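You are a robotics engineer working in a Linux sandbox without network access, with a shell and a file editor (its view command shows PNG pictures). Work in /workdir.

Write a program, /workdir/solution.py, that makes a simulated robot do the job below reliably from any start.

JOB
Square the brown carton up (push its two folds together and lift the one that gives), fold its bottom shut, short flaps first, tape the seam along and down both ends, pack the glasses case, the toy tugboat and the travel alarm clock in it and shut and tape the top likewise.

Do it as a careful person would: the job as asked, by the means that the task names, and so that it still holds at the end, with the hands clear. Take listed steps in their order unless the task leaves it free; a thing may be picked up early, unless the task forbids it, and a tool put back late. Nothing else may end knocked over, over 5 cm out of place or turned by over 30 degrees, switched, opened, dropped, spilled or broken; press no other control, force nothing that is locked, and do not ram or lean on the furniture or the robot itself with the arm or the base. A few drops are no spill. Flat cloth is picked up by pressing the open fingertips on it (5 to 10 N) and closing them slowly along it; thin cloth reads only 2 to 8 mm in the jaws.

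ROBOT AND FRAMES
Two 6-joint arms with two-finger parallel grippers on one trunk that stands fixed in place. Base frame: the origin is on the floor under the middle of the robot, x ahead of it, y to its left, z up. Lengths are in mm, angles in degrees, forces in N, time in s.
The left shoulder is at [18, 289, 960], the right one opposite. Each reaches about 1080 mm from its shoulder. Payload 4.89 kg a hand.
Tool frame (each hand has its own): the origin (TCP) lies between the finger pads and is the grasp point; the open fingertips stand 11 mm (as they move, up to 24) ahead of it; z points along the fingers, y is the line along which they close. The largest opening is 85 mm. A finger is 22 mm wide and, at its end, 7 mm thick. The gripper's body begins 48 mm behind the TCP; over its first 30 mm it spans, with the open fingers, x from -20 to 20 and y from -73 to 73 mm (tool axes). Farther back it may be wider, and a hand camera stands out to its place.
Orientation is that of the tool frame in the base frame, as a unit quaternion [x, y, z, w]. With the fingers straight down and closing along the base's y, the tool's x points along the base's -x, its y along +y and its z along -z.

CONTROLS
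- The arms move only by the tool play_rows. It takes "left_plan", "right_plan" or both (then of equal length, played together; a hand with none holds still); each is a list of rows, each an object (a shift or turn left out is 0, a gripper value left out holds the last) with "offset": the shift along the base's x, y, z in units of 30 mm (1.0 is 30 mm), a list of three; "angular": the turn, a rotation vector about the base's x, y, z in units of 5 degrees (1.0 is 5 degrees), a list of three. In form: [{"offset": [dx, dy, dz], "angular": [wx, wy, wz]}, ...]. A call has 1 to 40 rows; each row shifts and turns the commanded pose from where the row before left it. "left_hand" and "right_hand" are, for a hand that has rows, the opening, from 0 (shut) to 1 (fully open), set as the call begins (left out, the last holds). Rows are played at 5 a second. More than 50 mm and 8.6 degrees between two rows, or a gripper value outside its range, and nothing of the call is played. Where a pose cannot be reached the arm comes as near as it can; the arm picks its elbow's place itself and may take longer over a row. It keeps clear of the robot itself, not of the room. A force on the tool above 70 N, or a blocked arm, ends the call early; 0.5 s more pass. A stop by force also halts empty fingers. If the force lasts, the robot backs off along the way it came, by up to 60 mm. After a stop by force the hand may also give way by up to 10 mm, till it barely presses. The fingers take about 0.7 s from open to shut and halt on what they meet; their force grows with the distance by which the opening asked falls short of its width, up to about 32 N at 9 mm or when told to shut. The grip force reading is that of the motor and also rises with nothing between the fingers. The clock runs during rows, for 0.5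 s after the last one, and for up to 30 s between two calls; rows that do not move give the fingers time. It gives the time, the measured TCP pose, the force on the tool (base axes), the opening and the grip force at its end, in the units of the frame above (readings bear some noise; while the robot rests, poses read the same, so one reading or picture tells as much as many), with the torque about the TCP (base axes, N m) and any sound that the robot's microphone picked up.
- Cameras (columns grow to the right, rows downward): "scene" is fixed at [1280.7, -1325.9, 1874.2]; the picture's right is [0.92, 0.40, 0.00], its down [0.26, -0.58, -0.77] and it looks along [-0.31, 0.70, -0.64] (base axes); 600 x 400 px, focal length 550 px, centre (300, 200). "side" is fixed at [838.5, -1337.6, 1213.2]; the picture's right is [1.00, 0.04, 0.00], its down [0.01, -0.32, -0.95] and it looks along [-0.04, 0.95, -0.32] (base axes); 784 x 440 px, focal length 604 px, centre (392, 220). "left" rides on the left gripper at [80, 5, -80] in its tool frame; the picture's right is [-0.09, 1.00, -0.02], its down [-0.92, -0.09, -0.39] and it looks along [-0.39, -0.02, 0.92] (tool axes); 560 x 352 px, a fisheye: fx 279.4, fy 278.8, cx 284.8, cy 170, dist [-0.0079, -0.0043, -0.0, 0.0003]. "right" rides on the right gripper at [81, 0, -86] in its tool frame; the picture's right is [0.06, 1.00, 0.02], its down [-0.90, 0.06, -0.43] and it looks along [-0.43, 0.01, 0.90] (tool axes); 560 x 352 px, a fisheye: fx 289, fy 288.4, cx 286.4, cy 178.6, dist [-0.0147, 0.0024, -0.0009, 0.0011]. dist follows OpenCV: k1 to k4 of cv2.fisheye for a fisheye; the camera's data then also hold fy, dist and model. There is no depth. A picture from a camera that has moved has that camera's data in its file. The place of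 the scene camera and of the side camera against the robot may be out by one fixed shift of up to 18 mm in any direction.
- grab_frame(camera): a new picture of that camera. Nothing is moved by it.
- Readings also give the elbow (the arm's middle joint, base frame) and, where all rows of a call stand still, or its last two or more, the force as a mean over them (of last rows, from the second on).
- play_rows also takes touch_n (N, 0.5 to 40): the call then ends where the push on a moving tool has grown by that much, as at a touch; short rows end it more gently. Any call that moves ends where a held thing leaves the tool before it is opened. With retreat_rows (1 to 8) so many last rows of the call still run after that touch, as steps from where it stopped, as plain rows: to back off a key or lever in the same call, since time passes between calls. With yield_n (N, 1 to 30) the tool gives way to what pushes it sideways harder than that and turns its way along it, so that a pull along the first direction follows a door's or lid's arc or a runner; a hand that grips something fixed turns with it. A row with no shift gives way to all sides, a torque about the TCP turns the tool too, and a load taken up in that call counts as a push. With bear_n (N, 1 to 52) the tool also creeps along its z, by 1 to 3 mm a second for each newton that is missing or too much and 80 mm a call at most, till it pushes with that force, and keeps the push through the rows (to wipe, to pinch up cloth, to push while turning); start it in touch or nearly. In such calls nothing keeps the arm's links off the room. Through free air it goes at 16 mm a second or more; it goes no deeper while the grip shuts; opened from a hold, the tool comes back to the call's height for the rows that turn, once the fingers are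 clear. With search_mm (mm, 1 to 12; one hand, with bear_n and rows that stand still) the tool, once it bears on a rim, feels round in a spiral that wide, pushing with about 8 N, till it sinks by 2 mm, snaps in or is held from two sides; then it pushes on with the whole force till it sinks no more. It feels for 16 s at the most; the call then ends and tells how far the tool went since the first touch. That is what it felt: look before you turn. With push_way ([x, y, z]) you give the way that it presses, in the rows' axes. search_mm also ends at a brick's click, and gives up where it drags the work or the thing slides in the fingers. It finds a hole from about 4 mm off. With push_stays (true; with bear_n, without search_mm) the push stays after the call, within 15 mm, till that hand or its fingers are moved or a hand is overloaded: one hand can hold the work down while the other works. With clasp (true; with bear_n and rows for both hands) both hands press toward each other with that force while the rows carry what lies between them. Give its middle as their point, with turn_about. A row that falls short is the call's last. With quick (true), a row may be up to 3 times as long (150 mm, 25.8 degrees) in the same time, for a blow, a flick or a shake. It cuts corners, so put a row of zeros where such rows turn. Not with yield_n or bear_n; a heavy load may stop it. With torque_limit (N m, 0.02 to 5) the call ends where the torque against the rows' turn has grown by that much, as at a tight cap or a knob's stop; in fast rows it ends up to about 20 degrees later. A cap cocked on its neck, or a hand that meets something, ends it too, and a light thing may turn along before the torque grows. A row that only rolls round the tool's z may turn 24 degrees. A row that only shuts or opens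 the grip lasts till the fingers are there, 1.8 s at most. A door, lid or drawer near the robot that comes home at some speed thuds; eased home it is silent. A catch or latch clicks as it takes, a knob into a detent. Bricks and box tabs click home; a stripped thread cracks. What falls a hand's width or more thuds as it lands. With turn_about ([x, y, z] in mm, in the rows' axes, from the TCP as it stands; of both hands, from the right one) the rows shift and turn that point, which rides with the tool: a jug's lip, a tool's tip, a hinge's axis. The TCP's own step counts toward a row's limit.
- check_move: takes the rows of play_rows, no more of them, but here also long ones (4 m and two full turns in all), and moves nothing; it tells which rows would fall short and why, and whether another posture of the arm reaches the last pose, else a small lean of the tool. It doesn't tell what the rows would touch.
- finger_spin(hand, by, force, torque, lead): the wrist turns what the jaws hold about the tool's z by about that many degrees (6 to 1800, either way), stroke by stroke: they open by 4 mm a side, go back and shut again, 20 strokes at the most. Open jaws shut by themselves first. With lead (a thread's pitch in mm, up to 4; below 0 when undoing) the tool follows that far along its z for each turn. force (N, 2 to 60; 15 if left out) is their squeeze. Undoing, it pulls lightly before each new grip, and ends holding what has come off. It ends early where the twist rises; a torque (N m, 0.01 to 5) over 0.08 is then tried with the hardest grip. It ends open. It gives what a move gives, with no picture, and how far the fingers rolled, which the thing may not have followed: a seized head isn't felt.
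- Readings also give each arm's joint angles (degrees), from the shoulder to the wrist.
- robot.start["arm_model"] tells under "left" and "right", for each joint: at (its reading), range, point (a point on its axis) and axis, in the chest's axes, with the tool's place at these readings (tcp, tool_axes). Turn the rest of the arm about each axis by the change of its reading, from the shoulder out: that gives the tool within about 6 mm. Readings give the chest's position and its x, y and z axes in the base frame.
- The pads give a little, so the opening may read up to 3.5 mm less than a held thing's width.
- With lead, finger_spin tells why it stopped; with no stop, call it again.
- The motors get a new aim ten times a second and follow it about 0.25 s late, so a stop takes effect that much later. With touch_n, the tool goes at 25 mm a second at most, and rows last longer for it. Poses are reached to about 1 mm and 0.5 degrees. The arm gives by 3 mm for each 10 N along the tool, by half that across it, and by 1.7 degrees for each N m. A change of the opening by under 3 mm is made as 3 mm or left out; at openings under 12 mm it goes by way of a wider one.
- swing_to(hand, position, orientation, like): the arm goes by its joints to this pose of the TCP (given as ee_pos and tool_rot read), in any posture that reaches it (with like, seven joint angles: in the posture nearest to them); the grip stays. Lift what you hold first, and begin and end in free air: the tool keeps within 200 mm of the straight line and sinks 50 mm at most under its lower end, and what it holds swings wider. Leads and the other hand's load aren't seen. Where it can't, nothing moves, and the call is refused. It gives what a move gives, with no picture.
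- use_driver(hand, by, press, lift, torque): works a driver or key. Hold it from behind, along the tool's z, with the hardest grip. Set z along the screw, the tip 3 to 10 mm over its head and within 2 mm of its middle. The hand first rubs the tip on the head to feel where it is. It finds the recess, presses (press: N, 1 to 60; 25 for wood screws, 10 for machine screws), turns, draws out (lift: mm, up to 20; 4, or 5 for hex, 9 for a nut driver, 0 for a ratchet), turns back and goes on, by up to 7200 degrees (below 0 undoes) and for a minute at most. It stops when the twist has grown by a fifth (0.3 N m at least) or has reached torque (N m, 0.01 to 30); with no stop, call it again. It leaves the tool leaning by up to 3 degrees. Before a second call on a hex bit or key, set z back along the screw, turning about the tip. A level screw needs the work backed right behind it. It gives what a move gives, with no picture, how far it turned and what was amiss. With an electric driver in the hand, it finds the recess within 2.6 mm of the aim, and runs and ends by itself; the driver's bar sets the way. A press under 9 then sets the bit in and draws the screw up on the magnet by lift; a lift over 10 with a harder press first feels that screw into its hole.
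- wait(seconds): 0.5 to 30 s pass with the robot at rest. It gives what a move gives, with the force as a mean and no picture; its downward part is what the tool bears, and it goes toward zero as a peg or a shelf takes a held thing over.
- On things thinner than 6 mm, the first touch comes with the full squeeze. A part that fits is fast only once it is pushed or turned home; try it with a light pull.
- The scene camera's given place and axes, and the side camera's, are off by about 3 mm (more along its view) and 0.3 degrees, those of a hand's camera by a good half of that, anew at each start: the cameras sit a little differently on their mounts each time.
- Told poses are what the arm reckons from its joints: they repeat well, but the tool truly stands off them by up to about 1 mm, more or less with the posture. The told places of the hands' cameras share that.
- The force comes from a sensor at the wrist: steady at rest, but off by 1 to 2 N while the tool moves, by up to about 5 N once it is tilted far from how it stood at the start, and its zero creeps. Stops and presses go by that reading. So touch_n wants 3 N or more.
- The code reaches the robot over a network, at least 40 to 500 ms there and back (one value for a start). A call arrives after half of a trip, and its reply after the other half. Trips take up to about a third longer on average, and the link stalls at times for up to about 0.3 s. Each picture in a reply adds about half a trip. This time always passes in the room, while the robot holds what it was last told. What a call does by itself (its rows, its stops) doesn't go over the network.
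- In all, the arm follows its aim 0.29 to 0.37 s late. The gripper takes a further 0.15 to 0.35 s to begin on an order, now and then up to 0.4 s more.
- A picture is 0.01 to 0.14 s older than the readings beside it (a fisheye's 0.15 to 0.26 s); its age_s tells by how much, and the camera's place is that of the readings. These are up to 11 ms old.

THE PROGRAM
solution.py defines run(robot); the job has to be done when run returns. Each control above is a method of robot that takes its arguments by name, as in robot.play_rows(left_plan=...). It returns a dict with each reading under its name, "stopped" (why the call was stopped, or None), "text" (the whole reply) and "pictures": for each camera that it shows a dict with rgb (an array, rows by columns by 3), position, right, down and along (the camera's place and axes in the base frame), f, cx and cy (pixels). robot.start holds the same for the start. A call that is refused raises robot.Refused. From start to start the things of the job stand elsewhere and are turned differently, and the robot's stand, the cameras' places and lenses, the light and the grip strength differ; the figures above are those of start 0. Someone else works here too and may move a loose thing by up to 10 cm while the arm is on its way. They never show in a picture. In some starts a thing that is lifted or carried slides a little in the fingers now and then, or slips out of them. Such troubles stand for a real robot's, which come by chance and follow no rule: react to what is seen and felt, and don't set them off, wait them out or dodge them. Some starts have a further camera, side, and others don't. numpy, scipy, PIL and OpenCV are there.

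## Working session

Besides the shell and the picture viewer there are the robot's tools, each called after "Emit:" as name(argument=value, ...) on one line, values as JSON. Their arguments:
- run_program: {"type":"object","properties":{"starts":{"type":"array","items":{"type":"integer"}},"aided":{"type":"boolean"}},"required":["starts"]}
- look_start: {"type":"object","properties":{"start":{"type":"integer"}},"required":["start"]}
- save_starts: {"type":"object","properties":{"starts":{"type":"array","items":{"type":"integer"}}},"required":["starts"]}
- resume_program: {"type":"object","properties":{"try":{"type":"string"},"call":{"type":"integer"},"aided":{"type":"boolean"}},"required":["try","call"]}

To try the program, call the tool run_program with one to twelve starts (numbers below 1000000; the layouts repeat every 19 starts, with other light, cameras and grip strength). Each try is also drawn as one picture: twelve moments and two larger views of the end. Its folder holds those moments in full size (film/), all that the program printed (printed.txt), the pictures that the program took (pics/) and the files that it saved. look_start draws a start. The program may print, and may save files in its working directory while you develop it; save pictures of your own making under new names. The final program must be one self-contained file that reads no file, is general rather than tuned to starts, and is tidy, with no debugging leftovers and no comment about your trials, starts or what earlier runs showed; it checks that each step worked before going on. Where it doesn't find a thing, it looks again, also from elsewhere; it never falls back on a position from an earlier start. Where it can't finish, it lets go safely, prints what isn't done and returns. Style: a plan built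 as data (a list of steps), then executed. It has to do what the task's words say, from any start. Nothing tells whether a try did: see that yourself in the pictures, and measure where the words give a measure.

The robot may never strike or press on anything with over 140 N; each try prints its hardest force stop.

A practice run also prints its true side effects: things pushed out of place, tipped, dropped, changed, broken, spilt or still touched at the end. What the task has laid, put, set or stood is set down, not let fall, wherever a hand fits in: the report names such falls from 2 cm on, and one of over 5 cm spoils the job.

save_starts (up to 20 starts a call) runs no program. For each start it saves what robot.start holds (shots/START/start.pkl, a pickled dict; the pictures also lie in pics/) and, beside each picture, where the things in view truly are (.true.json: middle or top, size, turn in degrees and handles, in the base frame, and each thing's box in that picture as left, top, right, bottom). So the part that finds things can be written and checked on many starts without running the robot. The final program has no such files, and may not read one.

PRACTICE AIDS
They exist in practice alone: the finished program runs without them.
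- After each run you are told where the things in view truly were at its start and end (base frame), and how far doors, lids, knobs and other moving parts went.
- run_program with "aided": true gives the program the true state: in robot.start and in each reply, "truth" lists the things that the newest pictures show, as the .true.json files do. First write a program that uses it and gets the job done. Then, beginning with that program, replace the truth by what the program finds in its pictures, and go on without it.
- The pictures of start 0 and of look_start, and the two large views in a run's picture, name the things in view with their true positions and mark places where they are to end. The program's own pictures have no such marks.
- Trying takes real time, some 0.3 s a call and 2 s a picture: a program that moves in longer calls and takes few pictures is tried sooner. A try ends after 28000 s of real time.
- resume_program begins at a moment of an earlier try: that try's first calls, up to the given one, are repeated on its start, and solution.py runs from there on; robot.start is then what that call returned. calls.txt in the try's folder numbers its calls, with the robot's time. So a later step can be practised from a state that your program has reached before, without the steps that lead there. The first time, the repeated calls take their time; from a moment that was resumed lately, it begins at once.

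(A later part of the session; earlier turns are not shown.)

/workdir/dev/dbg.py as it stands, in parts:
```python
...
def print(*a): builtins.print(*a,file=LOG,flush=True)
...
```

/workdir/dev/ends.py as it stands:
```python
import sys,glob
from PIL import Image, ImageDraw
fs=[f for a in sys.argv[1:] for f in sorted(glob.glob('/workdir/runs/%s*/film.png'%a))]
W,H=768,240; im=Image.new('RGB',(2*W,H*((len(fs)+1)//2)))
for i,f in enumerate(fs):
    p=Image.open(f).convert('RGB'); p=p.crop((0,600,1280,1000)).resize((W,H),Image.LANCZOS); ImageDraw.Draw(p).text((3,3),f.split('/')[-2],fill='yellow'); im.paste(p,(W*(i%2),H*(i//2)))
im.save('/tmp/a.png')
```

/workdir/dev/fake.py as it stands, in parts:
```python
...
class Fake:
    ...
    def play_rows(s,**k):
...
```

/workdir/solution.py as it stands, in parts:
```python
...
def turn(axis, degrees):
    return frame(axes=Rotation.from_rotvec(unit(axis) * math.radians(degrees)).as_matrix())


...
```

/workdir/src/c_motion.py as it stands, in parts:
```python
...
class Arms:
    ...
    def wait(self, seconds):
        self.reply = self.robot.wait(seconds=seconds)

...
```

Emit:
run_program(starts=[236,237,238,239,240,241,242,243,244,245,246,247])

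```text
start 236: the program ran to its end; ended at 1547 s after 505 calls; force stops 0; side effects: none; picture: runs/064_start236/film.png
truly, at the start (base frame, mm): brown carton middle [840.0, -325.0, 718.0], turned -56.0 degrees; glasses case middle [692.0, -242.0, 733.0], turned -129.0 degrees; brown carton inside top [805.0, -349.0, 795.0], turned -56.0 degrees; toy tugboat middle [720.0, -53.0, 739.0], turned 131.0 degrees; travel alarm clock middle [843.0, -151.0, 744.0], turned 12.0 degrees; brown carton left wall middle [821.0, -296.0, 725.0], turned to 2.0 degrees (shut 90.0, open 0.0); brown carton left top flap middle [889.0, -250.0, 725.0], turned to 0.0 degrees (shut 90.0, open 0.0); brown carton left bottom flap middle [752.0, -342.0, 725.0], turned to 0.0 degrees (shut 90.0, open 0.0)
truly, at the end (base frame, mm): brown carton middle [573.0, -114.0, 841.0], turned -50.0 degrees; glasses case middle [893.0, 52.0, 733.0], turned -136.0 degrees; brown carton inside top [632.0, -65.0, 883.0], turned -50.0 degrees; toy tugboat middle [756.0, 132.0, 739.0], turned 134.0 degrees; travel alarm clock middle [921.0, -83.0, 744.0], turned 0.0 degrees; brown carton left bottom flap middle [585.0, -8.0, 887.0], turned to 87.2 degrees (shut 90.0, open 0.0)
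truly, parts that move: brown carton left wall turns from 90 (shut) to 0 (open) degrees: 2 at the start, 2 to 135 on the way, 89.9 at the end; brown carton left top flap turns from 90 (shut) to 0 (open) degrees: 0 at the start, -0.1 to 0 on the way, -0.1 at the end; brown carton left bottom flap turns from 90 (shut) to 0 (open) degrees: 0 at the start, 0 to 123.2 on the way, 87.2 at the end; brown carton front top flap turns from 90 (shut) to 0 (open) degrees: 0 at the start, -0.1 to 2 on the way, 1.1 at the end; brown carton front bottom flap turns from 90 (shut) to 0 (open) degrees: 0 at the start, 0 to 90 on the way, 52.6 at the end; brown carton back wall turns from 90 (shut) to 0 (open) degrees: 178 at the start, 45 to 178 on the way, 90.1 at the end; brown carton back bottom flap turns from 90 (shut) to 0 (open) degrees: 0 at the start, 0 to 90 on the way, 52.6 at the end; brown carton back top flap turns from 90 (shut) to 0 (open) degrees: 0 at the start, 0 to 0.8 on the way, 0.8 at the end
Could not tape the bottom: stopped in row 8 (right hand): the held thing left the tool.
Could not tape the bottom: the tape gun is not to be seen as it should be.
Could not tape the bottom: the tape gun is not to be seen as it should be.
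Could not tape the bottom: the tape gun is not to be seen as it should be.
Could not tape the bottom: the tape gun is not to be seen as it should be.
Could not tape the bottom: the tape gun is not to be seen as it should be.
Could not tape the bottom: the tape gun is not to be seen as it should be.
Could not tape the bottom: the tape gun is not to be seen as it should be.
Not done: tape the bottom; lay the carton on its side; stand it on its bottom; pack the glasses case; pack the toy tugboat; pack the alarm clock; fold the short top flaps; fold the first long top flap; fold the second long top flap; tape the top.

start 237: the program crashed; ended at 1238 s after 426 calls; force stops 0; side effects: none; picture: runs/064_start237/film.png
truly, at the start (base frame, mm): brown carton middle [725.0, -188.0, 713.0], turned -17.0 degrees; glasses case middle [758.0, 84.0, 727.0], turned -45.0 degrees; brown carton inside top [712.0, -228.0, 790.0], turned -17.0 degrees; toy tugboat middle [643.0, 39.0, 733.0], turned 132.0 degrees; travel alarm clock middle [588.0, -27.0, 738.0], turned 1.0 degrees; brown carton left bottom flap middle [667.0, -256.0, 720.0], turned to 0.0 degrees (shut 90.0, open 0.0); brown carton front bottom flap middle [699.0, -270.0, 713.0], turned to 0.0 degrees (shut 90.0, open 0.0); brown carton left wall middle [692.0, -177.0, 720.0], turned to 2.0 degrees (shut 90.0, open 0.0); brown carton left top flap middle [716.0, -99.0, 720.0], turned to 0.0 degrees (shut 90.0, open 0.0); brown carton back bottom flap middle [842.0, -315.0, 722.0], turned to 0.0 degrees (shut 90.0, open 0.0); brown carton front top flap middle [751.0, -105.0, 713.0], turned to 0.0 degrees (shut 90.0, open 0.0)
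truly, at the end (base frame, mm): brown carton middle [633.0, 24.0, 761.0], turned -44.0 degrees; glasses case middle [536.0, -33.0, 735.0], turned 135.0 degrees; brown carton inside top [580.0, -31.0, 719.0], turned -44.0 degrees; toy tugboat middle [757.0, 323.0, 732.0], turned 128.0 degrees; travel alarm clock middle [601.0, 267.0, 738.0], turned 0.0 degrees; brown carton front top flap middle [633.0, 24.0, 848.0], turned to 0.4 degrees (shut 90.0, open 0.0); brown carton back top flap middle [527.0, -86.0, 848.0], turned to 1.3 degrees (shut 90.0, open 0.0); brown carton left top flap middle [499.0, 47.0, 844.0], turned to -0.1 degrees (shut 90.0, open 0.0); brown carton right top flap middle [660.0, -109.0, 844.0], turned to -0.0 degrees (shut 90.0, open 0.0); brown carton left wall middle [499.0, 47.0, 761.0], turned to 89.8 degrees (shut 90.0, open 0.0); brown carton back wall middle [527.0, -86.0, 761.0], turned to 90.2 degrees (shut 90.0, open 0.0); brown carton right wall middle [660.0, -109.0, 761.0], turned to 89.8 degrees (shut 90.0, open 0.0); brown carton front bottom flap middle [607.0, -3.0, 713.0], turned to 90.0 degrees (shut 90.0, open 0.0); brown carton left bottom flap middle [527.0, 20.0, 717.0], turned to 89.9 degrees (shut 90.0, open 0.0); brown carton right bottom flap middle [633.0, -82.0, 717.0], turned to 89.9 degrees (shut 90.0, open 0.0); brown carton back bottom flap middle [553.0, -59.0, 713.0], turned to 90.2 degrees (shut 90.0, open 0.0)
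truly, parts that move: brown carton left bottom flap turns from 90 (shut) to 0 (open) degrees: 0 at the start, -0.1 to 122.7 on the way, 89.9 at the end; brown carton front bottom flap turns from 90 (shut) to 0 (open) degrees: 0 at the start, 0 to 90.2 on the way, 90 at the end; brown carton left wall turns from 90 (shut) to 0 (open) degrees: 2 at the start, 2 to 135 on the way, 89.8 at the end; brown carton left top flap turns from 90 (shut) to 0 (open) degrees: 0 at the start, -0.1 to 0 on the way, -0.1 at the end; brown carton back bottom flap turns from 90 (shut) to 0 (open) degrees: 0 at the start, 0 to 90.3 on the way, 90.2 at the end; brown carton front top flap turns from 90 (shut) to 0 (open) degrees: 0 at the start, 0 to 1.4 on the way, 0.4 at the end; brown carton back top flap turns from 90 (shut) to 0 (open) degrees: 0 at the start, 0 to 1.4 on the way, 1.3 at the end; brown carton right top flap turns from 90 (shut) to 0 (open) degrees: -0 at the start, -0 to -0 on the way, -0 at the end
Could not tape the bottom: stopped in row 4 (left hand): the held thing left the tool.
Could not pack the toy tugboat: stopped in row 5 (left hand): the held thing left the tool.
Traceback (most recent call last):
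  File "solution.py", line 1810, in run
    if not packer.attempt(*step):
           ~~~~~~~~~~~~~~^^^^^^^
  File "solution.py", line 1775, in attempt
    step(self, *arguments)
    ~~~~^^^^^^^^^^^^^^^^^^
  File "solution.py", line 1739, in pack
    holds, shape = self.fetch(name), self.shapes[name]
                   ~~~~~~~~~~^^^^^^
  File "solution.py", line 1623, in fetch
    place, shape = self.locate(name), self.shapes[name]
                   ~~~~~~~~~~~^^^^^^
  File "solution.py", line 1122, in locate
    before = self.things[name]
             ~~~~~~~~~~~^^^^^^
KeyError: 'toy tugboat'

start 238: the program ran to its end; ended at 1447 s after 497 calls; force stops 0; side effects: none; picture: runs/064_start238/film.png
truly, at the start (base frame, mm): brown carton middle [806.0, -244.0, 719.0], turned -24.0 degrees; glasses case middle [734.0, 91.0, 734.0], turned 164.0 degrees; brown carton inside top [789.0, -283.0, 796.0], turned -24.0 degrees; toy tugboat middle [560.0, -31.0, 740.0], turned -27.0 degrees; travel alarm clock middle [640.0, -160.0, 745.0], turned 4.0 degrees; brown carton left bottom flap middle [740.0, -305.0, 726.0], turned to 0.0 degrees (shut 90.0, open 0.0); brown carton left top flap middle [807.0, -155.0, 726.0], turned to 0.0 degrees (shut 90.0, open 0.0); brown carton front bottom flap middle [771.0, -323.0, 719.0], turned to 0.0 degrees (shut 90.0, open 0.0); brown carton front top flap middle [841.0, -166.0, 719.0], turned to 0.0 degrees (shut 90.0, open 0.0); brown carton left wall middle [774.0, -230.0, 726.0], turned to 2.0 degrees (shut 90.0, open 0.0)
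truly, at the end (base frame, mm): brown carton middle [659.0, 35.0, 768.0], turned -44.0 degrees; glasses case middle [561.0, -29.0, 741.0], turned 134.0 degrees; toy tugboat middle [623.0, 15.0, 745.0], turned 137.0 degrees; travel alarm clock middle [666.0, -75.0, 752.0], turned 46.0 degrees
truly, parts that move: brown carton left bottom flap turns from 90 (shut) to 0 (open) degrees: 0 at the start, -0.1 to 124.3 on the way, 89.7 at the end; brown carton left top flap turns from 90 (shut) to 0 (open) degrees: 0 at the start, -0.1 to 124.4 on the way, 90 at the end; brown carton front bottom flap turns from 90 (shut) to 0 (open) degrees: 0 at the start, 0 to 90.3 on the way, 90 at the end; brown carton front top flap turns from 90 (shut) to 0 (open) degrees: 0 at the start, 0 to 90.3 on the way, 90.3 at the end; brown carton left wall turns from 90 (shut) to 0 (open) degrees: 2 at the start, 2 to 135 on the way, 89.9 at the end; brown carton back top flap turns from 90 (shut) to 0 (open) degrees: 0 at the start, 0 to 90.3 on the way, 90.2 at the end; brown carton right top flap turns from 90 (shut) to 0 (open) degrees: -0 at the start, -0.1 to 124 on the way, 90 at the end; brown carton back wall turns from 90 (shut) to 0 (open) degrees: 178 at the start, 45 to 178 on the way, 90.1 at the end
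The carton is packed, shut and taped.

start 239: the program ran to its end; ended at 1821 s after 567 calls; force stops 0; side effects: none; picture: runs/064_start239/film.png
truly, at the start (base frame, mm): brown carton middle [698.0, 188.0, 721.0], turned -12.0 degrees; glasses case middle [437.0, -26.0, 735.0], turned -9.0 degrees; brown carton inside top [689.0, 147.0, 798.0], turned -12.0 degrees; toy tugboat middle [475.0, 148.0, 741.0], turned 106.0 degrees; travel alarm clock middle [593.0, -22.0, 746.0], turned 133.0 degrees; brown carton left top flap middle [681.0, 276.0, 728.0], turned to 0.0 degrees (shut 90.0, open 0.0); leaflet middle [785.0, 485.0, 852.0], turned -3.0 degrees; brown carton left bottom flap middle [647.0, 114.0, 728.0], turned to 0.0 degrees (shut 90.0, open 0.0); brown carton front bottom flap middle [680.0, 103.0, 721.0], turned to 0.0 degrees (shut 90.0, open 0.0); brown carton left wall middle [664.0, 195.0, 728.0], turned to 2.0 degrees (shut 90.0, open 0.0); brown carton front top flap middle [716.0, 272.0, 721.0], turned to 0.0 degrees (shut 90.0, open 0.0); brown carton back bottom flap middle [827.0, 72.0, 730.0], turned to 0.0 degrees (shut 90.0, open 0.0)
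truly, at the end (base frame, mm): brown carton middle [473.0, 22.0, 769.0], turned 150.0 degrees; glasses case middle [467.0, 66.0, 742.0], turned -33.0 degrees; brown carton inside top [511.0, 88.0, 727.0], turned 150.0 degrees; toy tugboat middle [516.0, 125.0, 747.0], turned 151.0 degrees; travel alarm clock middle [589.0, 43.0, 754.0], turned 58.0 degrees; brown carton back top flap middle [531.0, 122.0, 817.0], turned to 90.2 degrees (shut 90.0, open 0.0)
truly, parts that move: brown carton left top flap turns from 90 (shut) to 0 (open) degrees: 0 at the start, -0.1 to 123.2 on the way, 89.9 at the end; brown carton left bottom flap turns from 90 (shut) to 0 (open) degrees: 0 at the start, 0 to 123.2 on the way, 89.7 at the end; brown carton front bottom flap turns from 90 (shut) to 0 (open) degrees: 0 at the start, 0 to 90.3 on the way, 90 at the end; brown carton left wall turns from 90 (shut) to 0 (open) degrees: 2 at the start, 2 to 135 on the way, 89.8 at the end; brown carton front top flap turns from 90 (shut) to 0 (open) degrees: 0 at the start, -0.1 to 90.3 on the way, 90.2 at the end; brown carton back bottom flap turns from 90 (shut) to 0 (open) degrees: 0 at the start, 0 to 90.3 on the way, 90 at the end; brown carton back top flap turns from 90 (shut) to 0 (open) degrees: 0 at the start, 0 to 90.3 on the way, 90.2 at the end; brown carton back wall turns from 90 (shut) to 0 (open) degrees: 178 at the start, 45 to 178 on the way, 90.2 at the end
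The carton is packed, shut and taped.

start 240: the program ran to its end; ended at 1353 s after 467 calls; force stops 0; side effects: none; picture: runs/064_start240/film.png
truly, at the start (base frame, mm): brown carton middle [790.0, -383.0, 720.0], turned -73.0 degrees; glasses case middle [725.0, -138.0, 734.0], turned 63.0 degrees; brown carton inside top [750.0, -396.0, 796.0], turned -73.0 degrees; toy tugboat middle [748.0, 46.0, 740.0], turned -45.0 degrees; travel alarm clock middle [617.0, -247.0, 745.0], turned 178.0 degrees; brown carton front bottom flap middle [708.0, -409.0, 720.0], turned to 0.0 degrees (shut 90.0, open 0.0); brown carton left bottom flap middle [701.0, -375.0, 726.0], turned to 0.0 degrees (shut 90.0, open 0.0); brown carton back bottom flap middle [753.0, -552.0, 729.0], turned to 0.0 degrees (shut 90.0, open 0.0); brown carton right bottom flap middle [767.0, -585.0, 722.0], turned to -0.0 degrees (shut 90.0, open 0.0); brown carton left wall middle [780.0, -350.0, 726.0], turned to 2.0 degrees (shut 90.0, open 0.0)
truly, at the end (base frame, mm): brown carton middle [598.0, -31.0, 768.0], turned -35.0 degrees; glasses case middle [509.0, -111.0, 741.0], turned -37.0 degrees; brown carton inside top [554.0, -94.0, 726.0], turned -35.0 degrees; toy tugboat middle [563.0, -57.0, 746.0], turned 146.0 degrees; travel alarm clock middle [623.0, -142.0, 752.0], turned 57.0 degrees
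truly, parts that move: brown carton front bottom flap turns from 90 (shut) to 0 (open) degrees: 0 at the start, 0 to 90.3 on the way, 90 at the end; brown carton left bottom flap turns from 90 (shut) to 0 (open) degrees: 0 at the start, -0.1 to 123.9 on the way, 89.7 at the end; brown carton back bottom flap turns from 90 (shut) to 0 (open) degrees: 0 at the start, 0 to 90.3 on the way, 90 at the end; brown carton right bottom flap turns from 90 (shut) to 0 (open) degrees: -0 at the start, -0.1 to 123.7 on the way, 89.7 at the end; brown carton left wall turns from 90 (shut) to 0 (open) degrees: 2 at the start, 2 to 135 on the way, 89.7 at the end; brown carton left top flap turns from 90 (shut) to 0 (open) degrees: 0 at the start, -0.1 to 123.7 on the way, 90 at the end; brown carton front top flap turns from 90 (shut) to 0 (open) degrees: 0 at the start, 0 to 90.3 on the way, 90.3 at the end; brown carton back top flap turns from 90 (shut) to 0 (open) degrees: 0 at the start, 0 to 90.3 on the way, 90.2 at the end
The carton is packed, shut and taped.

start 241: the program ran to its end; ended at 1553 s after 517 calls; force stops 0; side effects: none; picture: runs/064_start241/film.png
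truly, at the start (base frame, mm): brown carton middle [509.0, -57.0, 713.0], turned -140.0 degrees; glasses case middle [855.0, 132.0, 728.0], turned -32.0 degrees; brown carton inside top [482.0, -25.0, 790.0], turned -140.0 degrees; toy tugboat middle [699.0, 25.0, 734.0], turned 158.0 degrees; travel alarm clock middle [763.0, -65.0, 739.0], turned -102.0 degrees; leaflet middle [800.0, -356.0, 844.0], turned -137.0 degrees; brown carton back top flap middle [450.0, -220.0, 722.0], turned to 0.0 degrees (shut 90.0, open 0.0); brown carton right top flap middle [421.0, -240.0, 716.0], turned to -0.0 degrees (shut 90.0, open 0.0); brown carton front top flap middle [565.0, -123.0, 713.0], turned to 0.0 degrees (shut 90.0, open 0.0); brown carton left top flap middle [589.0, -98.0, 720.0], turned to 0.0 degrees (shut 90.0, open 0.0); brown carton back wall middle [395.0, -154.0, 722.0], turned to 178.0 degrees (shut 90.0, open 0.0); brown carton right wall middle [368.0, -177.0, 716.0], turned to 2.0 degrees (shut 90.0, open 0.0); red tape gun middle [367.0, -495.0, 741.0], turned -87.0 degrees; brown carton left bottom flap middle [483.0, 28.0, 720.0], turned to 0.0 degrees (shut 90.0, open 0.0); brown carton left wall middle [536.0, -35.0, 720.0], turned to 2.0 degrees (shut 90.0, open 0.0); brown carton front bottom flap middle [453.0, 9.0, 713.0], turned to 0.0 degrees (shut 90.0, open 0.0)
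truly, at the end (base frame, mm): brown carton middle [632.0, 7.0, 762.0], turned -45.0 degrees; glasses case middle [533.0, -56.0, 735.0], turned -47.0 degrees; brown carton inside top [578.0, -47.0, 719.0], turned -45.0 degrees; toy tugboat middle [592.0, -12.0, 740.0], turned -43.0 degrees; travel alarm clock middle [635.0, -104.0, 746.0], turned -135.0 degrees
truly, parts that move: brown carton back top flap turns from 90 (shut) to 0 (open) degrees: 0 at the start, -0.3 to 90.3 on the way, 90.2 at the end; brown carton right top flap turns from 90 (shut) to 0 (open) degrees: -0 at the start, -0.2 to 121.3 on the way, 90 at the end; brown carton front top flap turns from 90 (shut) to 0 (open) degrees: 0 at the start, 0 to 90.3 on the way, 90.3 at the end; brown carton left top flap turns from 90 (shut) to 0 (open) degrees: 0 at the start, -0.1 to 125.3 on the way, 90 at the end; brown carton back wall turns from 90 (shut) to 0 (open) degrees: 178 at the start, 45 to 178 on the way, 90.3 at the end; brown carton right wall turns from 90 (shut) to 0 (open) degrees: 2 at the start, 2 to 135 on the way, 89.7 at the end; brown carton left bottom flap turns from 90 (shut) to 0 (open) degrees: 0 at the start, -0.1 to 122.2 on the way, 89.7 at the end; brown carton left wall turns from 90 (shut) to 0 (open) degrees: 2 at the start, 2 to 135 on the way, 89.7 at the end
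Could not tape the top: stopped in row 5 (left hand): the held thing left the tool.
The carton is packed, shut and taped.

start 242: the program ran to its end; ended at 1635 s after 570 calls; force stops 0; side effects: none; picture: runs/064_start242/film.png
truly, at the start (base frame, mm): brown carton middle [808.0, -401.0, 720.0], turned -27.0 degrees; glasses case middle [745.0, -108.0, 734.0], turned 168.0 degrees; brown carton inside top [789.0, -439.0, 797.0], turned -27.0 degrees; toy tugboat middle [597.0, -177.0, 740.0], turned 80.0 degrees; travel alarm clock middle [499.0, -120.0, 745.0], turned 47.0 degrees; brown carton left bottom flap middle [739.0, -459.0, 727.0], turned to 0.0 degrees (shut 90.0, open 0.0); brown carton front bottom flap middle [769.0, -479.0, 720.0], turned to 0.0 degrees (shut 90.0, open 0.0)
truly, at the end (base frame, mm): brown carton middle [658.0, -96.0, 768.0], turned -42.0 degrees; glasses case middle [562.0, -165.0, 742.0], turned 136.0 degrees; brown carton inside top [607.0, -153.0, 726.0], turned -42.0 degrees; toy tugboat middle [624.0, -121.0, 746.0], turned 139.0 degrees; travel alarm clock middle [667.0, -205.0, 741.0], turned -134.0 degrees
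truly, parts that move: brown carton left bottom flap turns from 90 (shut) to 0 (open) degrees: 0 at the start, 0 to 124.1 on the way, 89.7 at the end; brown carton front bottom flap turns from 90 (shut) to 0 (open) degrees: 0 at the start, 0 to 90.3 on the way, 90 at the end; brown carton left top flap turns from 90 (shut) to 0 (open) degrees: 0 at the start, -0.1 to 121.7 on the way, 90 at the end; brown carton front top flap turns from 90 (shut) to 0 (open) degrees: 0 at the start, 0 to 90.3 on the way, 90.3 at the end; brown carton left wall turns from 90 (shut) to 0 (open) degrees: 2 at the start, 2 to 135 on the way, 89.7 at the end; brown carton back top flap turns from 90 (shut) to 0 (open) degrees: 0 at the start, -0.1 to 90.3 on the way, 90.2 at the end; brown carton back wall turns from 90 (shut) to 0 (open) degrees: 178 at the start, 45 to 178 on the way, 90.3 at the end; brown carton right wall turns from 90 (shut) to 0 (open) degrees: 2 at the start, 2 to 135 on the way, 89.7 at the end
Could not pack the alarm clock: stopped in row 5 (left hand): the held thing left the tool.
Could not tape the top: stopped in row 13 (right hand): the held thing left the tool.
The carton is packed, shut and taped.

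start 243: the program ran to its end; ended at 489 s after 176 calls; force stops 1, the hardest at 70 N; side effects: none; picture: runs/064_start243/film.png
truly, at the start (base frame, mm): brown carton middle [883.0, 82.0, 731.0], turned 119.0 degrees; glasses case middle [603.0, 251.0, 745.0], turned -145.0 degrees; brown carton inside top [919.0, 102.0, 808.0], turned 119.0 degrees; toy tugboat middle [703.0, -49.0, 751.0], turned 24.0 degrees; travel alarm clock middle [614.0, 59.0, 756.0], turned -160.0 degrees; brown carton right top flap middle [721.0, 205.0, 734.0], turned to -0.0 degrees (shut 90.0, open 0.0); brown carton back top flap middle [735.0, 172.0, 740.0], turned to 0.0 degrees (shut 90.0, open 0.0); brown carton left top flap middle [827.0, 12.0, 738.0], turned to 0.0 degrees (shut 90.0, open 0.0); brown carton front top flap middle [807.0, 41.0, 731.0], turned to 0.0 degrees (shut 90.0, open 0.0); brown carton back wall middle [811.0, 214.0, 740.0], turned to 178.0 degrees (shut 90.0, open 0.0)
truly, at the end (base frame, mm): brown carton middle [615.0, 106.0, 731.0], turned 114.0 degrees; glasses case middle [499.0, 468.0, 745.0], turned -119.0 degrees; brown carton inside top [653.0, 123.0, 808.0], turned 114.0 degrees; toy tugboat middle [570.0, 451.0, 751.0], turned 83.0 degrees; travel alarm clock middle [1016.0, 276.0, 756.0], turned 120.0 degrees; brown carton back wall middle [615.0, 104.0, 885.0], turned to 89.4 degrees (shut 90.0, open 0.0); brown carton back top flap middle [537.0, 69.0, 884.0], turned to 0.5 degrees (shut 90.0, open 0.0); brown carton back bottom flap middle [694.0, 140.0, 885.0], turned to 0.1 degrees (shut 90.0, open 0.0); brown carton right wall middle [569.0, 207.0, 808.0], turned to 90.6 degrees (shut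 90.0, open 0.0); brown carton right top flap middle [494.0, 173.0, 808.0], turned to -0.2 degrees (shut 90.0, open 0.0)
truly, parts that move: brown carton right top flap turns from 90 (shut) to 0 (open) degrees: -0 at the start, -0.2 to -0 on the way, -0.2 at the end; brown carton back top flap turns from 90 (shut) to 0 (open) degrees: 0 at the start, 0 to 0.5 on the way, 0.5 at the end; brown carton left top flap turns from 90 (shut) to 0 (open) degrees: 0 at the start, 0 to 0 on the way, -0 at the end; brown carton front top flap turns from 90 (shut) to 0 (open) degrees: 0 at the start, 0 to 0 on the way, 0 at the end; brown carton back wall turns from 90 (shut) to 0 (open) degrees: 178 at the start, 45 to 178 on the way, 89.4 at the end; brown carton left wall turns from 90 (shut) to 0 (open) degrees: 2 at the start, 2 to 135 on the way, 90.6 at the end; brown carton back bottom flap turns from 90 (shut) to 0 (open) degrees: 0 at the start, 0 to 0.1 on the way, 0.1 at the end; brown carton front bottom flap turns from 90 (shut) to 0 (open) degrees: 0 at the start, 0 to 0.1 on the way, 0.1 at the end
Could not put aside what is in the way: stopped in row 6 (left hand): the held thing left the tool.
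Could not square the carton up: stopped in row 16 (left hand): the force on the tool passed its limit at 70 N (the readings are from after the stop).
Could not turn its bottom up: the arms have no room for this.
Could not turn its bottom up: the arms have no room for this.
Could not turn its bottom up: the arms have no room for this.
Could not turn its bottom up: the arms have no room for this.
Could not turn its bottom up: the arms have no room for this.
Could not turn its bottom up: the arms have no room for this.
Could not turn its bottom up: the arms have no room for this.
Could not turn its bottom up: the arms have no room for this.
Not done: turn its bottom up; fold the short bottom flaps; fold the first long bottom flap; fold the second long bottom flap; tape the bottom; lay the carton on its side; stand it on its bottom; pack the glasses case; pack the toy tugboat; pack the alarm clock; fold the short top flaps; fold the first long top flap; fold the second long top flap; tape the top.

start 244: the program ran to its end; ended at 1464 s after 511 calls; force stops 0; side effects: none; picture: runs/064_start244/film.png
truly, at the start (base frame, mm): brown carton middle [850.0, -231.0, 720.0], turned -50.0 degrees; glasses case middle [557.0, -55.0, 734.0], turned -6.0 degrees; brown carton inside top [817.0, -258.0, 797.0], turned -50.0 degrees; toy tugboat middle [716.0, 57.0, 740.0], turned 29.0 degrees; travel alarm clock middle [824.0, -58.0, 745.0], turned -33.0 degrees; brown carton front bottom flap middle [783.0, -286.0, 720.0], turned to 0.0 degrees (shut 90.0, open 0.0); brown carton left bottom flap middle [764.0, -257.0, 727.0], turned to 0.0 degrees (shut 90.0, open 0.0); brown carton back bottom flap middle [879.0, -402.0, 729.0], turned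 to 0.0 degrees (shut 90.0, open 0.0); brown carton right bottom flap middle [904.0, -426.0, 723.0], turned to -0.0 degrees (shut 90.0, open 0.0); brown carton left wall middle [827.0, -204.0, 727.0], turned to 2.0 degrees (shut 90.0, open 0.0); brown carton back wall middle [945.0, -347.0, 729.0], turned to 178.0 degrees (shut 90.0, open 0.0); brown carton right wall middle [968.0, -374.0, 723.0], turned to 2.0 degrees (shut 90.0, open 0.0); brown carton left top flap middle [891.0, -152.0, 727.0], turned to 0.0 degrees (shut 90.0, open 0.0); brown carton front top flap middle [916.0, -176.0, 720.0], turned to 0.0 degrees (shut 90.0, open 0.0)
truly, at the end (base frame, mm): brown carton middle [683.0, -33.0, 768.0], turned -50.0 degrees; glasses case middle [576.0, -87.0, 742.0], turned 128.0 degrees; brown carton inside top [625.0, -82.0, 726.0], turned -50.0 degrees; toy tugboat middle [640.0, -48.0, 746.0], turned -48.0 degrees; travel alarm clock middle [680.0, -147.0, 753.0], turned 41.0 degrees
truly, parts that move: brown carton front bottom flap turns from 90 (shut) to 0 (open) degrees: 0 at the start, 0 to 90.3 on the way, 90 at the end; brown carton left bottom flap turns from 90 (shut) to 0 (open) degrees: 0 at the start, -0.1 to 121.9 on the way, 89.7 at the end; brown carton back bottom flap turns from 90 (shut) to 0 (open) degrees: 0 at the start, 0 to 90.3 on the way, 90 at the end; brown carton right bottom flap turns from 90 (shut) to 0 (open) degrees: -0 at the start, -0.1 to 123.5 on the way, 89.7 at the end; brown carton left wall turns from 90 (shut) to 0 (open) degrees: 2 at the start, 2 to 135 on the way, 89.9 at the end; brown carton back wall turns from 90 (shut) to 0 (open) degrees: 178 at the start, 45 to 178 on the way, 90.1 at the end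; brown carton right wall turns from 90 (shut) to 0 (open) degrees: 2 at the start, 2 to 135 on the way, 89.9 at the end; brown carton left top flap turns from 90 (shut) to 0 (open) degrees: 0 at the start, -0.1 to 122.9 on the way, 89.9 at the end
The carton is packed, shut and taped.

start 245: the program ran to its end; ended at 1501 s after 501 calls; force stops 0; side effects: none; picture: runs/064_start245/film.png
truly, at the start (base frame, mm): brown carton middle [760.0, -193.0, 720.0], turned -21.0 degrees; glasses case middle [803.0, 134.0, 734.0], turned 161.0 degrees; brown carton inside top [745.0, -233.0, 797.0], turned -21.0 degrees; toy tugboat middle [617.0, 19.0, 740.0], turned -103.0 degrees; travel alarm clock middle [561.0, -97.0, 745.0], turned 88.0 degrees; brown carton left bottom flap middle [697.0, -257.0, 726.0], turned to 0.0 degrees (shut 90.0, open 0.0); brown carton front bottom flap middle [728.0, -274.0, 720.0], turned to 0.0 degrees (shut 90.0, open 0.0); brown carton left wall middle [727.0, -181.0, 726.0], turned to 2.0 degrees (shut 90.0, open 0.0); brown carton back bottom flap middle [868.0, -329.0, 729.0], turned to 0.0 degrees (shut 90.0, open 0.0); brown carton right bottom flap middle [902.0, -338.0, 723.0], turned to -0.0 degrees (shut 90.0, open 0.0); brown carton back wall middle [900.0, -248.0, 729.0], turned to 178.0 degrees (shut 90.0, open 0.0); brown carton left top flap middle [757.0, -104.0, 726.0], turned to 0.0 degrees (shut 90.0, open 0.0); brown carton front top flap middle [792.0, -113.0, 720.0], turned to 0.0 degrees (shut 90.0, open 0.0); brown carton back top flap middle [931.0, -168.0, 729.0], turned to 0.0 degrees (shut 90.0, open 0.0)
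truly, at the end (base frame, mm): brown carton middle [657.0, 35.0, 768.0], turned -45.0 degrees; glasses case middle [558.0, -29.0, 741.0], turned 133.0 degrees; brown carton inside top [603.0, -19.0, 726.0], turned -45.0 degrees; toy tugboat middle [621.0, 18.0, 746.0], turned 138.0 degrees; travel alarm clock middle [664.0, -75.0, 752.0], turned 45.0 degrees
truly, parts that move: brown carton left bottom flap turns from 90 (shut) to 0 (open) degrees: 0 at the start, -0.1 to 123.9 on the way, 89.7 at the end; brown carton front bottom flap turns from 90 (shut) to 0 (open) degrees: 0 at the start, -0.1 to 90.3 on the way, 90 at the end; brown carton left wall turns from 90 (shut) to 0 (open) degrees: 2 at the start, 2 to 135 on the way, 89.6 at the end; brown carton back bottom flap turns from 90 (shut) to 0 (open) degrees: 0 at the start, 0 to 90.3 on the way, 90 at the end; brown carton right bottom flap turns from 90 (shut) to 0 (open) degrees: -0 at the start, -0 to 124.8 on the way, 89.7 at the end; brown carton back wall turns from 90 (shut) to 0 (open) degrees: 178 at the start, 45 to 178 on the way, 90.4 at the end; brown carton left top flap turns from 90 (shut) to 0 (open) degrees: 0 at the start, -0.1 to 126.2 on the way, 90 at the end; brown carton front top flap turns from 90 (shut) to 0 (open) degrees: 0 at the start, -0.1 to 90.3 on the way, 90.3 at the end
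Could not pack the glasses case: the glasses case has moved.
The carton is packed, shut and taped.

start 246: the program ran to its end; ended at 1630 s after 532 calls; force stops 0; side effects: none; picture: runs/064_start246/film.png
truly, at the start (base frame, mm): brown carton middle [791.0, -154.0, 723.0], turned 52.0 degrees; glasses case middle [620.0, -51.0, 737.0], turned 33.0 degrees; brown carton inside top [824.0, -180.0, 799.0], turned 52.0 degrees; toy tugboat middle [654.0, 72.0, 743.0], turned -126.0 degrees; travel alarm clock middle [557.0, -4.0, 748.0], turned 92.0 degrees; brown carton left wall middle [769.0, -182.0, 729.0], turned to 2.0 degrees (shut 90.0, open 0.0); brown carton left bottom flap middle [834.0, -233.0, 729.0], turned to 0.0 degrees (shut 90.0, open 0.0); brown carton left top flap middle [704.0, -131.0, 729.0], turned to 0.0 degrees (shut 90.0, open 0.0); brown carton front bottom flap middle [859.0, -207.0, 723.0], turned to 0.0 degrees (shut 90.0, open 0.0); brown carton front top flap middle [723.0, -101.0, 723.0], turned to 0.0 degrees (shut 90.0, open 0.0); brown carton right top flap middle [840.0, 42.0, 725.0], turned to -0.0 degrees (shut 90.0, open 0.0); brown carton back top flap middle [816.0, 17.0, 732.0], turned to 0.0 degrees (shut 90.0, open 0.0); brown carton back wall middle [884.0, -36.0, 732.0], turned to 178.0 degrees (shut 90.0, open 0.0); brown carton back bottom flap middle [951.0, -90.0, 732.0], turned to 0.0 degrees (shut 90.0, open 0.0); leaflet middle [1065.0, 100.0, 854.0], turned -41.0 degrees
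truly, at the end (base frame, mm): brown carton middle [533.0, -39.0, 771.0], turned 140.0 degrees; glasses case middle [537.0, 9.0, 744.0], turned 137.0 degrees; toy tugboat middle [595.0, 57.0, 749.0], turned -40.0 degrees; travel alarm clock middle [647.0, -33.0, 755.0], turned 48.0 degrees
truly, parts that move: brown carton left wall turns from 90 (shut) to 0 (open) degrees: 2 at the start, 2 to 135 on the way, 89.7 at the end; brown carton left bottom flap turns from 90 (shut) to 0 (open) degrees: 0 at the start, -0.1 to 122.8 on the way, 89.7 at the end; brown carton left top flap turns from 90 (shut) to 0 (open) degrees: 0 at the start, -0.1 to 123.5 on the way, 90 at the end; brown carton front bottom flap turns from 90 (shut) to 0 (open) degrees: 0 at the start, 0 to 90.3 on the way, 90 at the end; brown carton front top flap turns from 90 (shut) to 0 (open) degrees: 0 at the start, -0.3 to 90.3 on the way, 90.2 at the end; brown carton right top flap turns from 90 (shut) to 0 (open) degrees: -0 at the start, -0.3 to 124.8 on the way, 90 at the end; brown carton back top flap turns from 90 (shut) to 0 (open) degrees: 0 at the start, 0 to 90.3 on the way, 90.3 at the end; brown carton back wall turns from 90 (shut) to 0 (open) degrees: 178 at the start, 45 to 178 on the way, 90.3 at the end
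Could not tape the top: the tape gun has moved.
The carton is packed, shut and taped.

start 247: the program ran to its end; ended at 1364 s after 472 calls; force stops 0; side effects: none; picture: runs/064_start247/film.png
truly, at the start (base frame, mm): brown carton middle [750.0, -207.0, 719.0], turned -55.0 degrees; glasses case middle [637.0, 164.0, 733.0], turned 80.0 degrees; brown carton inside top [715.0, -231.0, 796.0], turned -55.0 degrees; toy tugboat middle [767.0, 121.0, 739.0], turned 20.0 degrees; travel alarm clock middle [500.0, -62.0, 744.0], turned -84.0 degrees; brown carton left bottom flap middle [662.0, -225.0, 725.0], turned to 0.0 degrees (shut 90.0, open 0.0); brown carton front bottom flap middle [679.0, -256.0, 719.0], turned to 0.0 degrees (shut 90.0, open 0.0); brown carton left wall middle [730.0, -178.0, 725.0], turned to 2.0 degrees (shut 90.0, open 0.0); brown carton back bottom flap middle [764.0, -380.0, 728.0], turned to 0.0 degrees (shut 90.0, open 0.0); brown carton right bottom flap middle [788.0, -406.0, 722.0], turned to -0.0 degrees (shut 90.0, open 0.0); brown carton back wall middle [835.0, -330.0, 728.0], turned to 178.0 degrees (shut 90.0, open 0.0); brown carton left top flap middle [798.0, -131.0, 725.0], turned to 0.0 degrees (shut 90.0, open 0.0); brown carton front top flap middle [821.0, -158.0, 719.0], turned to 0.0 degrees (shut 90.0, open 0.0); brown carton right wall middle [855.0, -359.0, 722.0], turned to 2.0 degrees (shut 90.0, open 0.0)
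truly, at the end (base frame, mm): brown carton middle [640.0, 26.0, 767.0], turned -45.0 degrees; glasses case middle [538.0, -36.0, 740.0], turned 132.0 degrees; brown carton inside top [585.0, -28.0, 725.0], turned -45.0 degrees; toy tugboat middle [603.0, 6.0, 745.0], turned 136.0 degrees; travel alarm clock middle [644.0, -88.0, 751.0], turned -135.0 degrees
truly, parts that move: brown carton left bottom flap turns from 90 (shut) to 0 (open) degrees: 0 at the start, -0.1 to 122.7 on the way, 89.7 at the end; brown carton front bottom flap turns from 90 (shut) to 0 (open) degrees: 0 at the start, 0 to 90.3 on the way, 90 at the end; brown carton left wall turns from 90 (shut) to 0 (open) degrees: 2 at the start, 2 to 135 on the way, 89.9 at the end; brown carton back bottom flap turns from 90 (shut) to 0 (open) degrees: 0 at the start, 0 to 90.3 on the way, 90 at the end; brown carton right bottom flap turns from 90 (shut) to 0 (open) degrees: -0 at the start, -0 to 123.7 on the way, 89.7 at the end; brown carton back wall turns from 90 (shut) to 0 (open) degrees: 178 at the start, 45 to 178 on the way, 90.1 at the end; brown carton left top flap turns from 90 (shut) to 0 (open) degrees: 0 at the start, -0.1 to 124.8 on the way, 90 at the end; brown carton front top flap turns from 90 (shut) to 0 (open) degrees: 0 at the start, 0 to 90.3 on the way, 90.3 at the end
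The carton is packed, shut and taped.
```

```bash
cd /workdir && mkdir -p bak/064 && cp -r src solution.py bak/064/
for s in 236 237 243; do echo $s; ls runs/064_start$s/pics/*.png | sed 's/.*\///; s/_.*//' | tail -n +$([ $s = 236 ] && echo 30 || ([ $s = 237 ] && echo 62 || echo 25)) | head -28 | tr '\n' ' '; echo; done; tail -22 runs/064_start237/calls.txt | tr '\n' ';'; python3 dev/ends.py 064_start236 064_start237 064_start243
```

```text
236
149 165 171 172 187 192 193 200 216 226 229 233 235 242 263 265 268 270 273 277 278 280 281 284 286 289 290 292 
237
406 407 420 423 428 429 441 443 446 448 456 463 465 467 470 473 480 
243
117 122 131 135 142 144 149 150 164 166 171 172 189 192 196 199 202 205 209 212 
405 1187.0 s play_rows;406 1189.6 s play_rows;407 1194.8 s play_rows;408 1199.2 s play_rows;409 1203.4 s play_rows;410 1203.5 s grab_frame;411 1205.1 s play_rows;412 1205.2 s grab_frame;413 1210.5 s play_rows;414 1210.6 s grab_frame;415 1213.0 s play_rows;416 1214.2 s wait;417 1214.3 s grab_frame;418 1218.8 s play_rows;419 1218.9 s grab_frame;420 1222.0 s play_rows;421 1224.2 s play_rows;422 1228.3 s play_rows;423 1230.0 s play_rows;424 1234.0 s play_rows;425 1238.3 s play_rows;426 1238.4 s grab_frame;
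```

View /tmp/a.png

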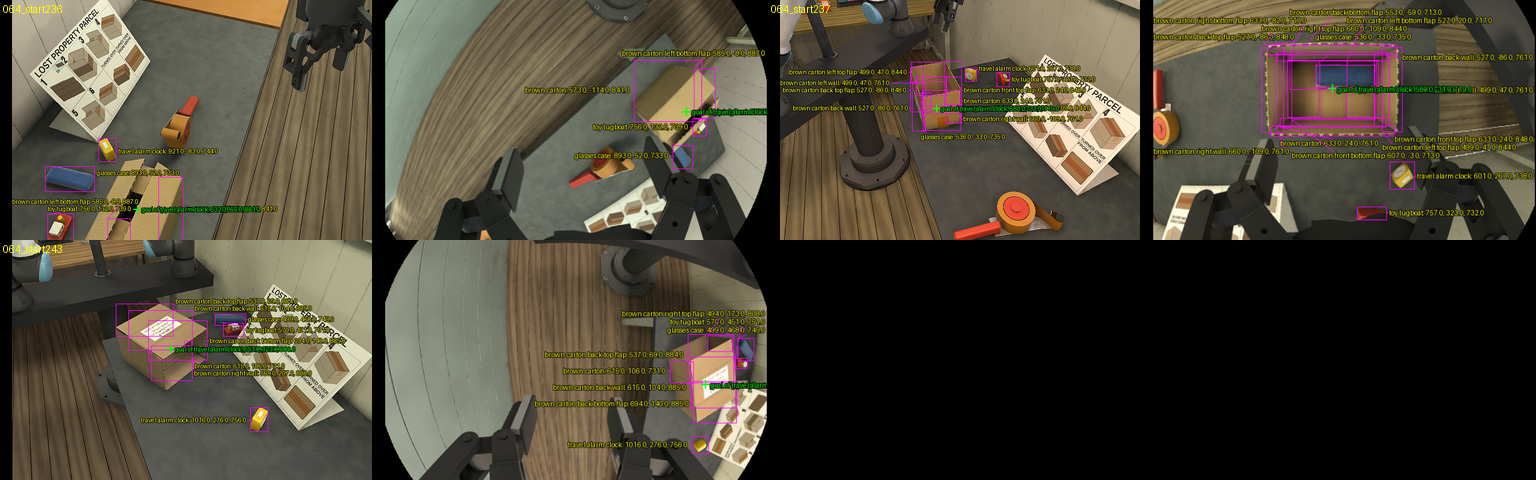

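```bash
cd /workdir
cat > solution.py <<'E'
def run(robot):
    print(robot.start['stopped'], robot.start['left_opening'])
    for _ in range(2): print(robot.wait(seconds=2)['left_opening'])
    print(robot.play_rows(left_plan=[{}]*7,left_hand=0)['left_opening'])
E
```

```text
(no output)
```

Emit:
resume_program(try="064_start237", call=421)

```text
start 237: the program ran to its end; ended at 1232 s after 3 calls; force stops 0; side effects: lp boat is still touched; picture: runs/065_start237/film.png
truly, at the start (base frame, mm): brown carton middle [725.0, -188.0, 713.0], turned -17.0 degrees; glasses case middle [758.0, 84.0, 727.0], turned -45.0 degrees; brown carton inside top [712.0, -228.0, 790.0], turned -17.0 degrees; toy tugboat middle [643.0, 39.0, 733.0], turned 132.0 degrees; travel alarm clock middle [588.0, -27.0, 738.0], turned 1.0 degrees; brown carton left bottom flap middle [667.0, -256.0, 720.0], turned to 0.0 degrees (shut 90.0, open 0.0); brown carton front bottom flap middle [699.0, -270.0, 713.0], turned to 0.0 degrees (shut 90.0, open 0.0); brown carton left wall middle [692.0, -177.0, 720.0], turned to 2.0 degrees (shut 90.0, open 0.0); brown carton left top flap middle [716.0, -99.0, 720.0], turned to 0.0 degrees (shut 90.0, open 0.0); brown carton back bottom flap middle [842.0, -315.0, 722.0], turned to 0.0 degrees (shut 90.0, open 0.0); brown carton front top flap middle [751.0, -105.0, 713.0], turned to 0.0 degrees (shut 90.0, open 0.0)
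truly, at the end (base frame, mm): brown carton middle [633.0, 24.0, 761.0], turned -44.0 degrees; glasses case middle [536.0, -33.0, 735.0], turned 135.0 degrees; brown carton inside top [580.0, -31.0, 719.0], turned -44.0 degrees; toy tugboat middle [721.0, 359.0, 809.0], turned 135.0 degrees; travel alarm clock middle [601.0, 267.0, 738.0], turned 0.0 degrees; brown carton front top flap middle [633.0, 24.0, 848.0], turned to 0.4 degrees (shut 90.0, open 0.0); brown carton back top flap middle [527.0, -86.0, 848.0], turned to 1.3 degrees (shut 90.0, open 0.0); brown carton left top flap middle [499.0, 47.0, 844.0], turned to -0.1 degrees (shut 90.0, open 0.0); brown carton right top flap middle [660.0, -109.0, 844.0], turned to -0.0 degrees (shut 90.0, open 0.0); brown carton left wall middle [499.0, 47.0, 761.0], turned to 89.8 degrees (shut 90.0, open 0.0); brown carton back wall middle [527.0, -86.0, 761.0], turned to 90.2 degrees (shut 90.0, open 0.0); brown carton right wall middle [660.0, -109.0, 761.0], turned to 89.8 degrees (shut 90.0, open 0.0); brown carton front bottom flap middle [607.0, -3.0, 713.0], turned to 90.0 degrees (shut 90.0, open 0.0); brown carton left bottom flap middle [527.0, 20.0, 717.0], turned to 89.9 degrees (shut 90.0, open 0.0); brown carton right bottom flap middle [633.0, -82.0, 717.0], turned to 89.9 degrees (shut 90.0, open 0.0); brown carton back bottom flap middle [553.0, -59.0, 713.0], turned to 90.2 degrees (shut 90.0, open 0.0)
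truly, parts that move: brown carton left bottom flap turns from 90 (shut) to 0 (open) degrees: 0 at the start, -0.1 to 122.7 on the way, 89.9 at the end; brown carton front bottom flap turns from 90 (shut) to 0 (open) degrees: 0 at the start, 0 to 90.2 on the way, 90 at the end; brown carton left wall turns from 90 (shut) to 0 (open) degrees: 2 at the start, 2 to 135 on the way, 89.8 at the end; brown carton left top flap turns from 90 (shut) to 0 (open) degrees: 0 at the start, -0.1 to 0 on the way, -0.1 at the end; brown carton back bottom flap turns from 90 (shut) to 0 (open) degrees: 0 at the start, 0 to 90.3 on the way, 90.2 at the end; brown carton front top flap turns from 90 (shut) to 0 (open) degrees: 0 at the start, 0 to 1.4 on the way, 0.4 at the end; brown carton back top flap turns from 90 (shut) to 0 (open) degrees: 0 at the start, 0 to 1.4 on the way, 1.3 at the end; brown carton right top flap turns from 90 (shut) to 0 (open) degrees: -0 at the start, -0 to -0 on the way, -0 at the end
None 42.0
42.0
42.0
42.0
```

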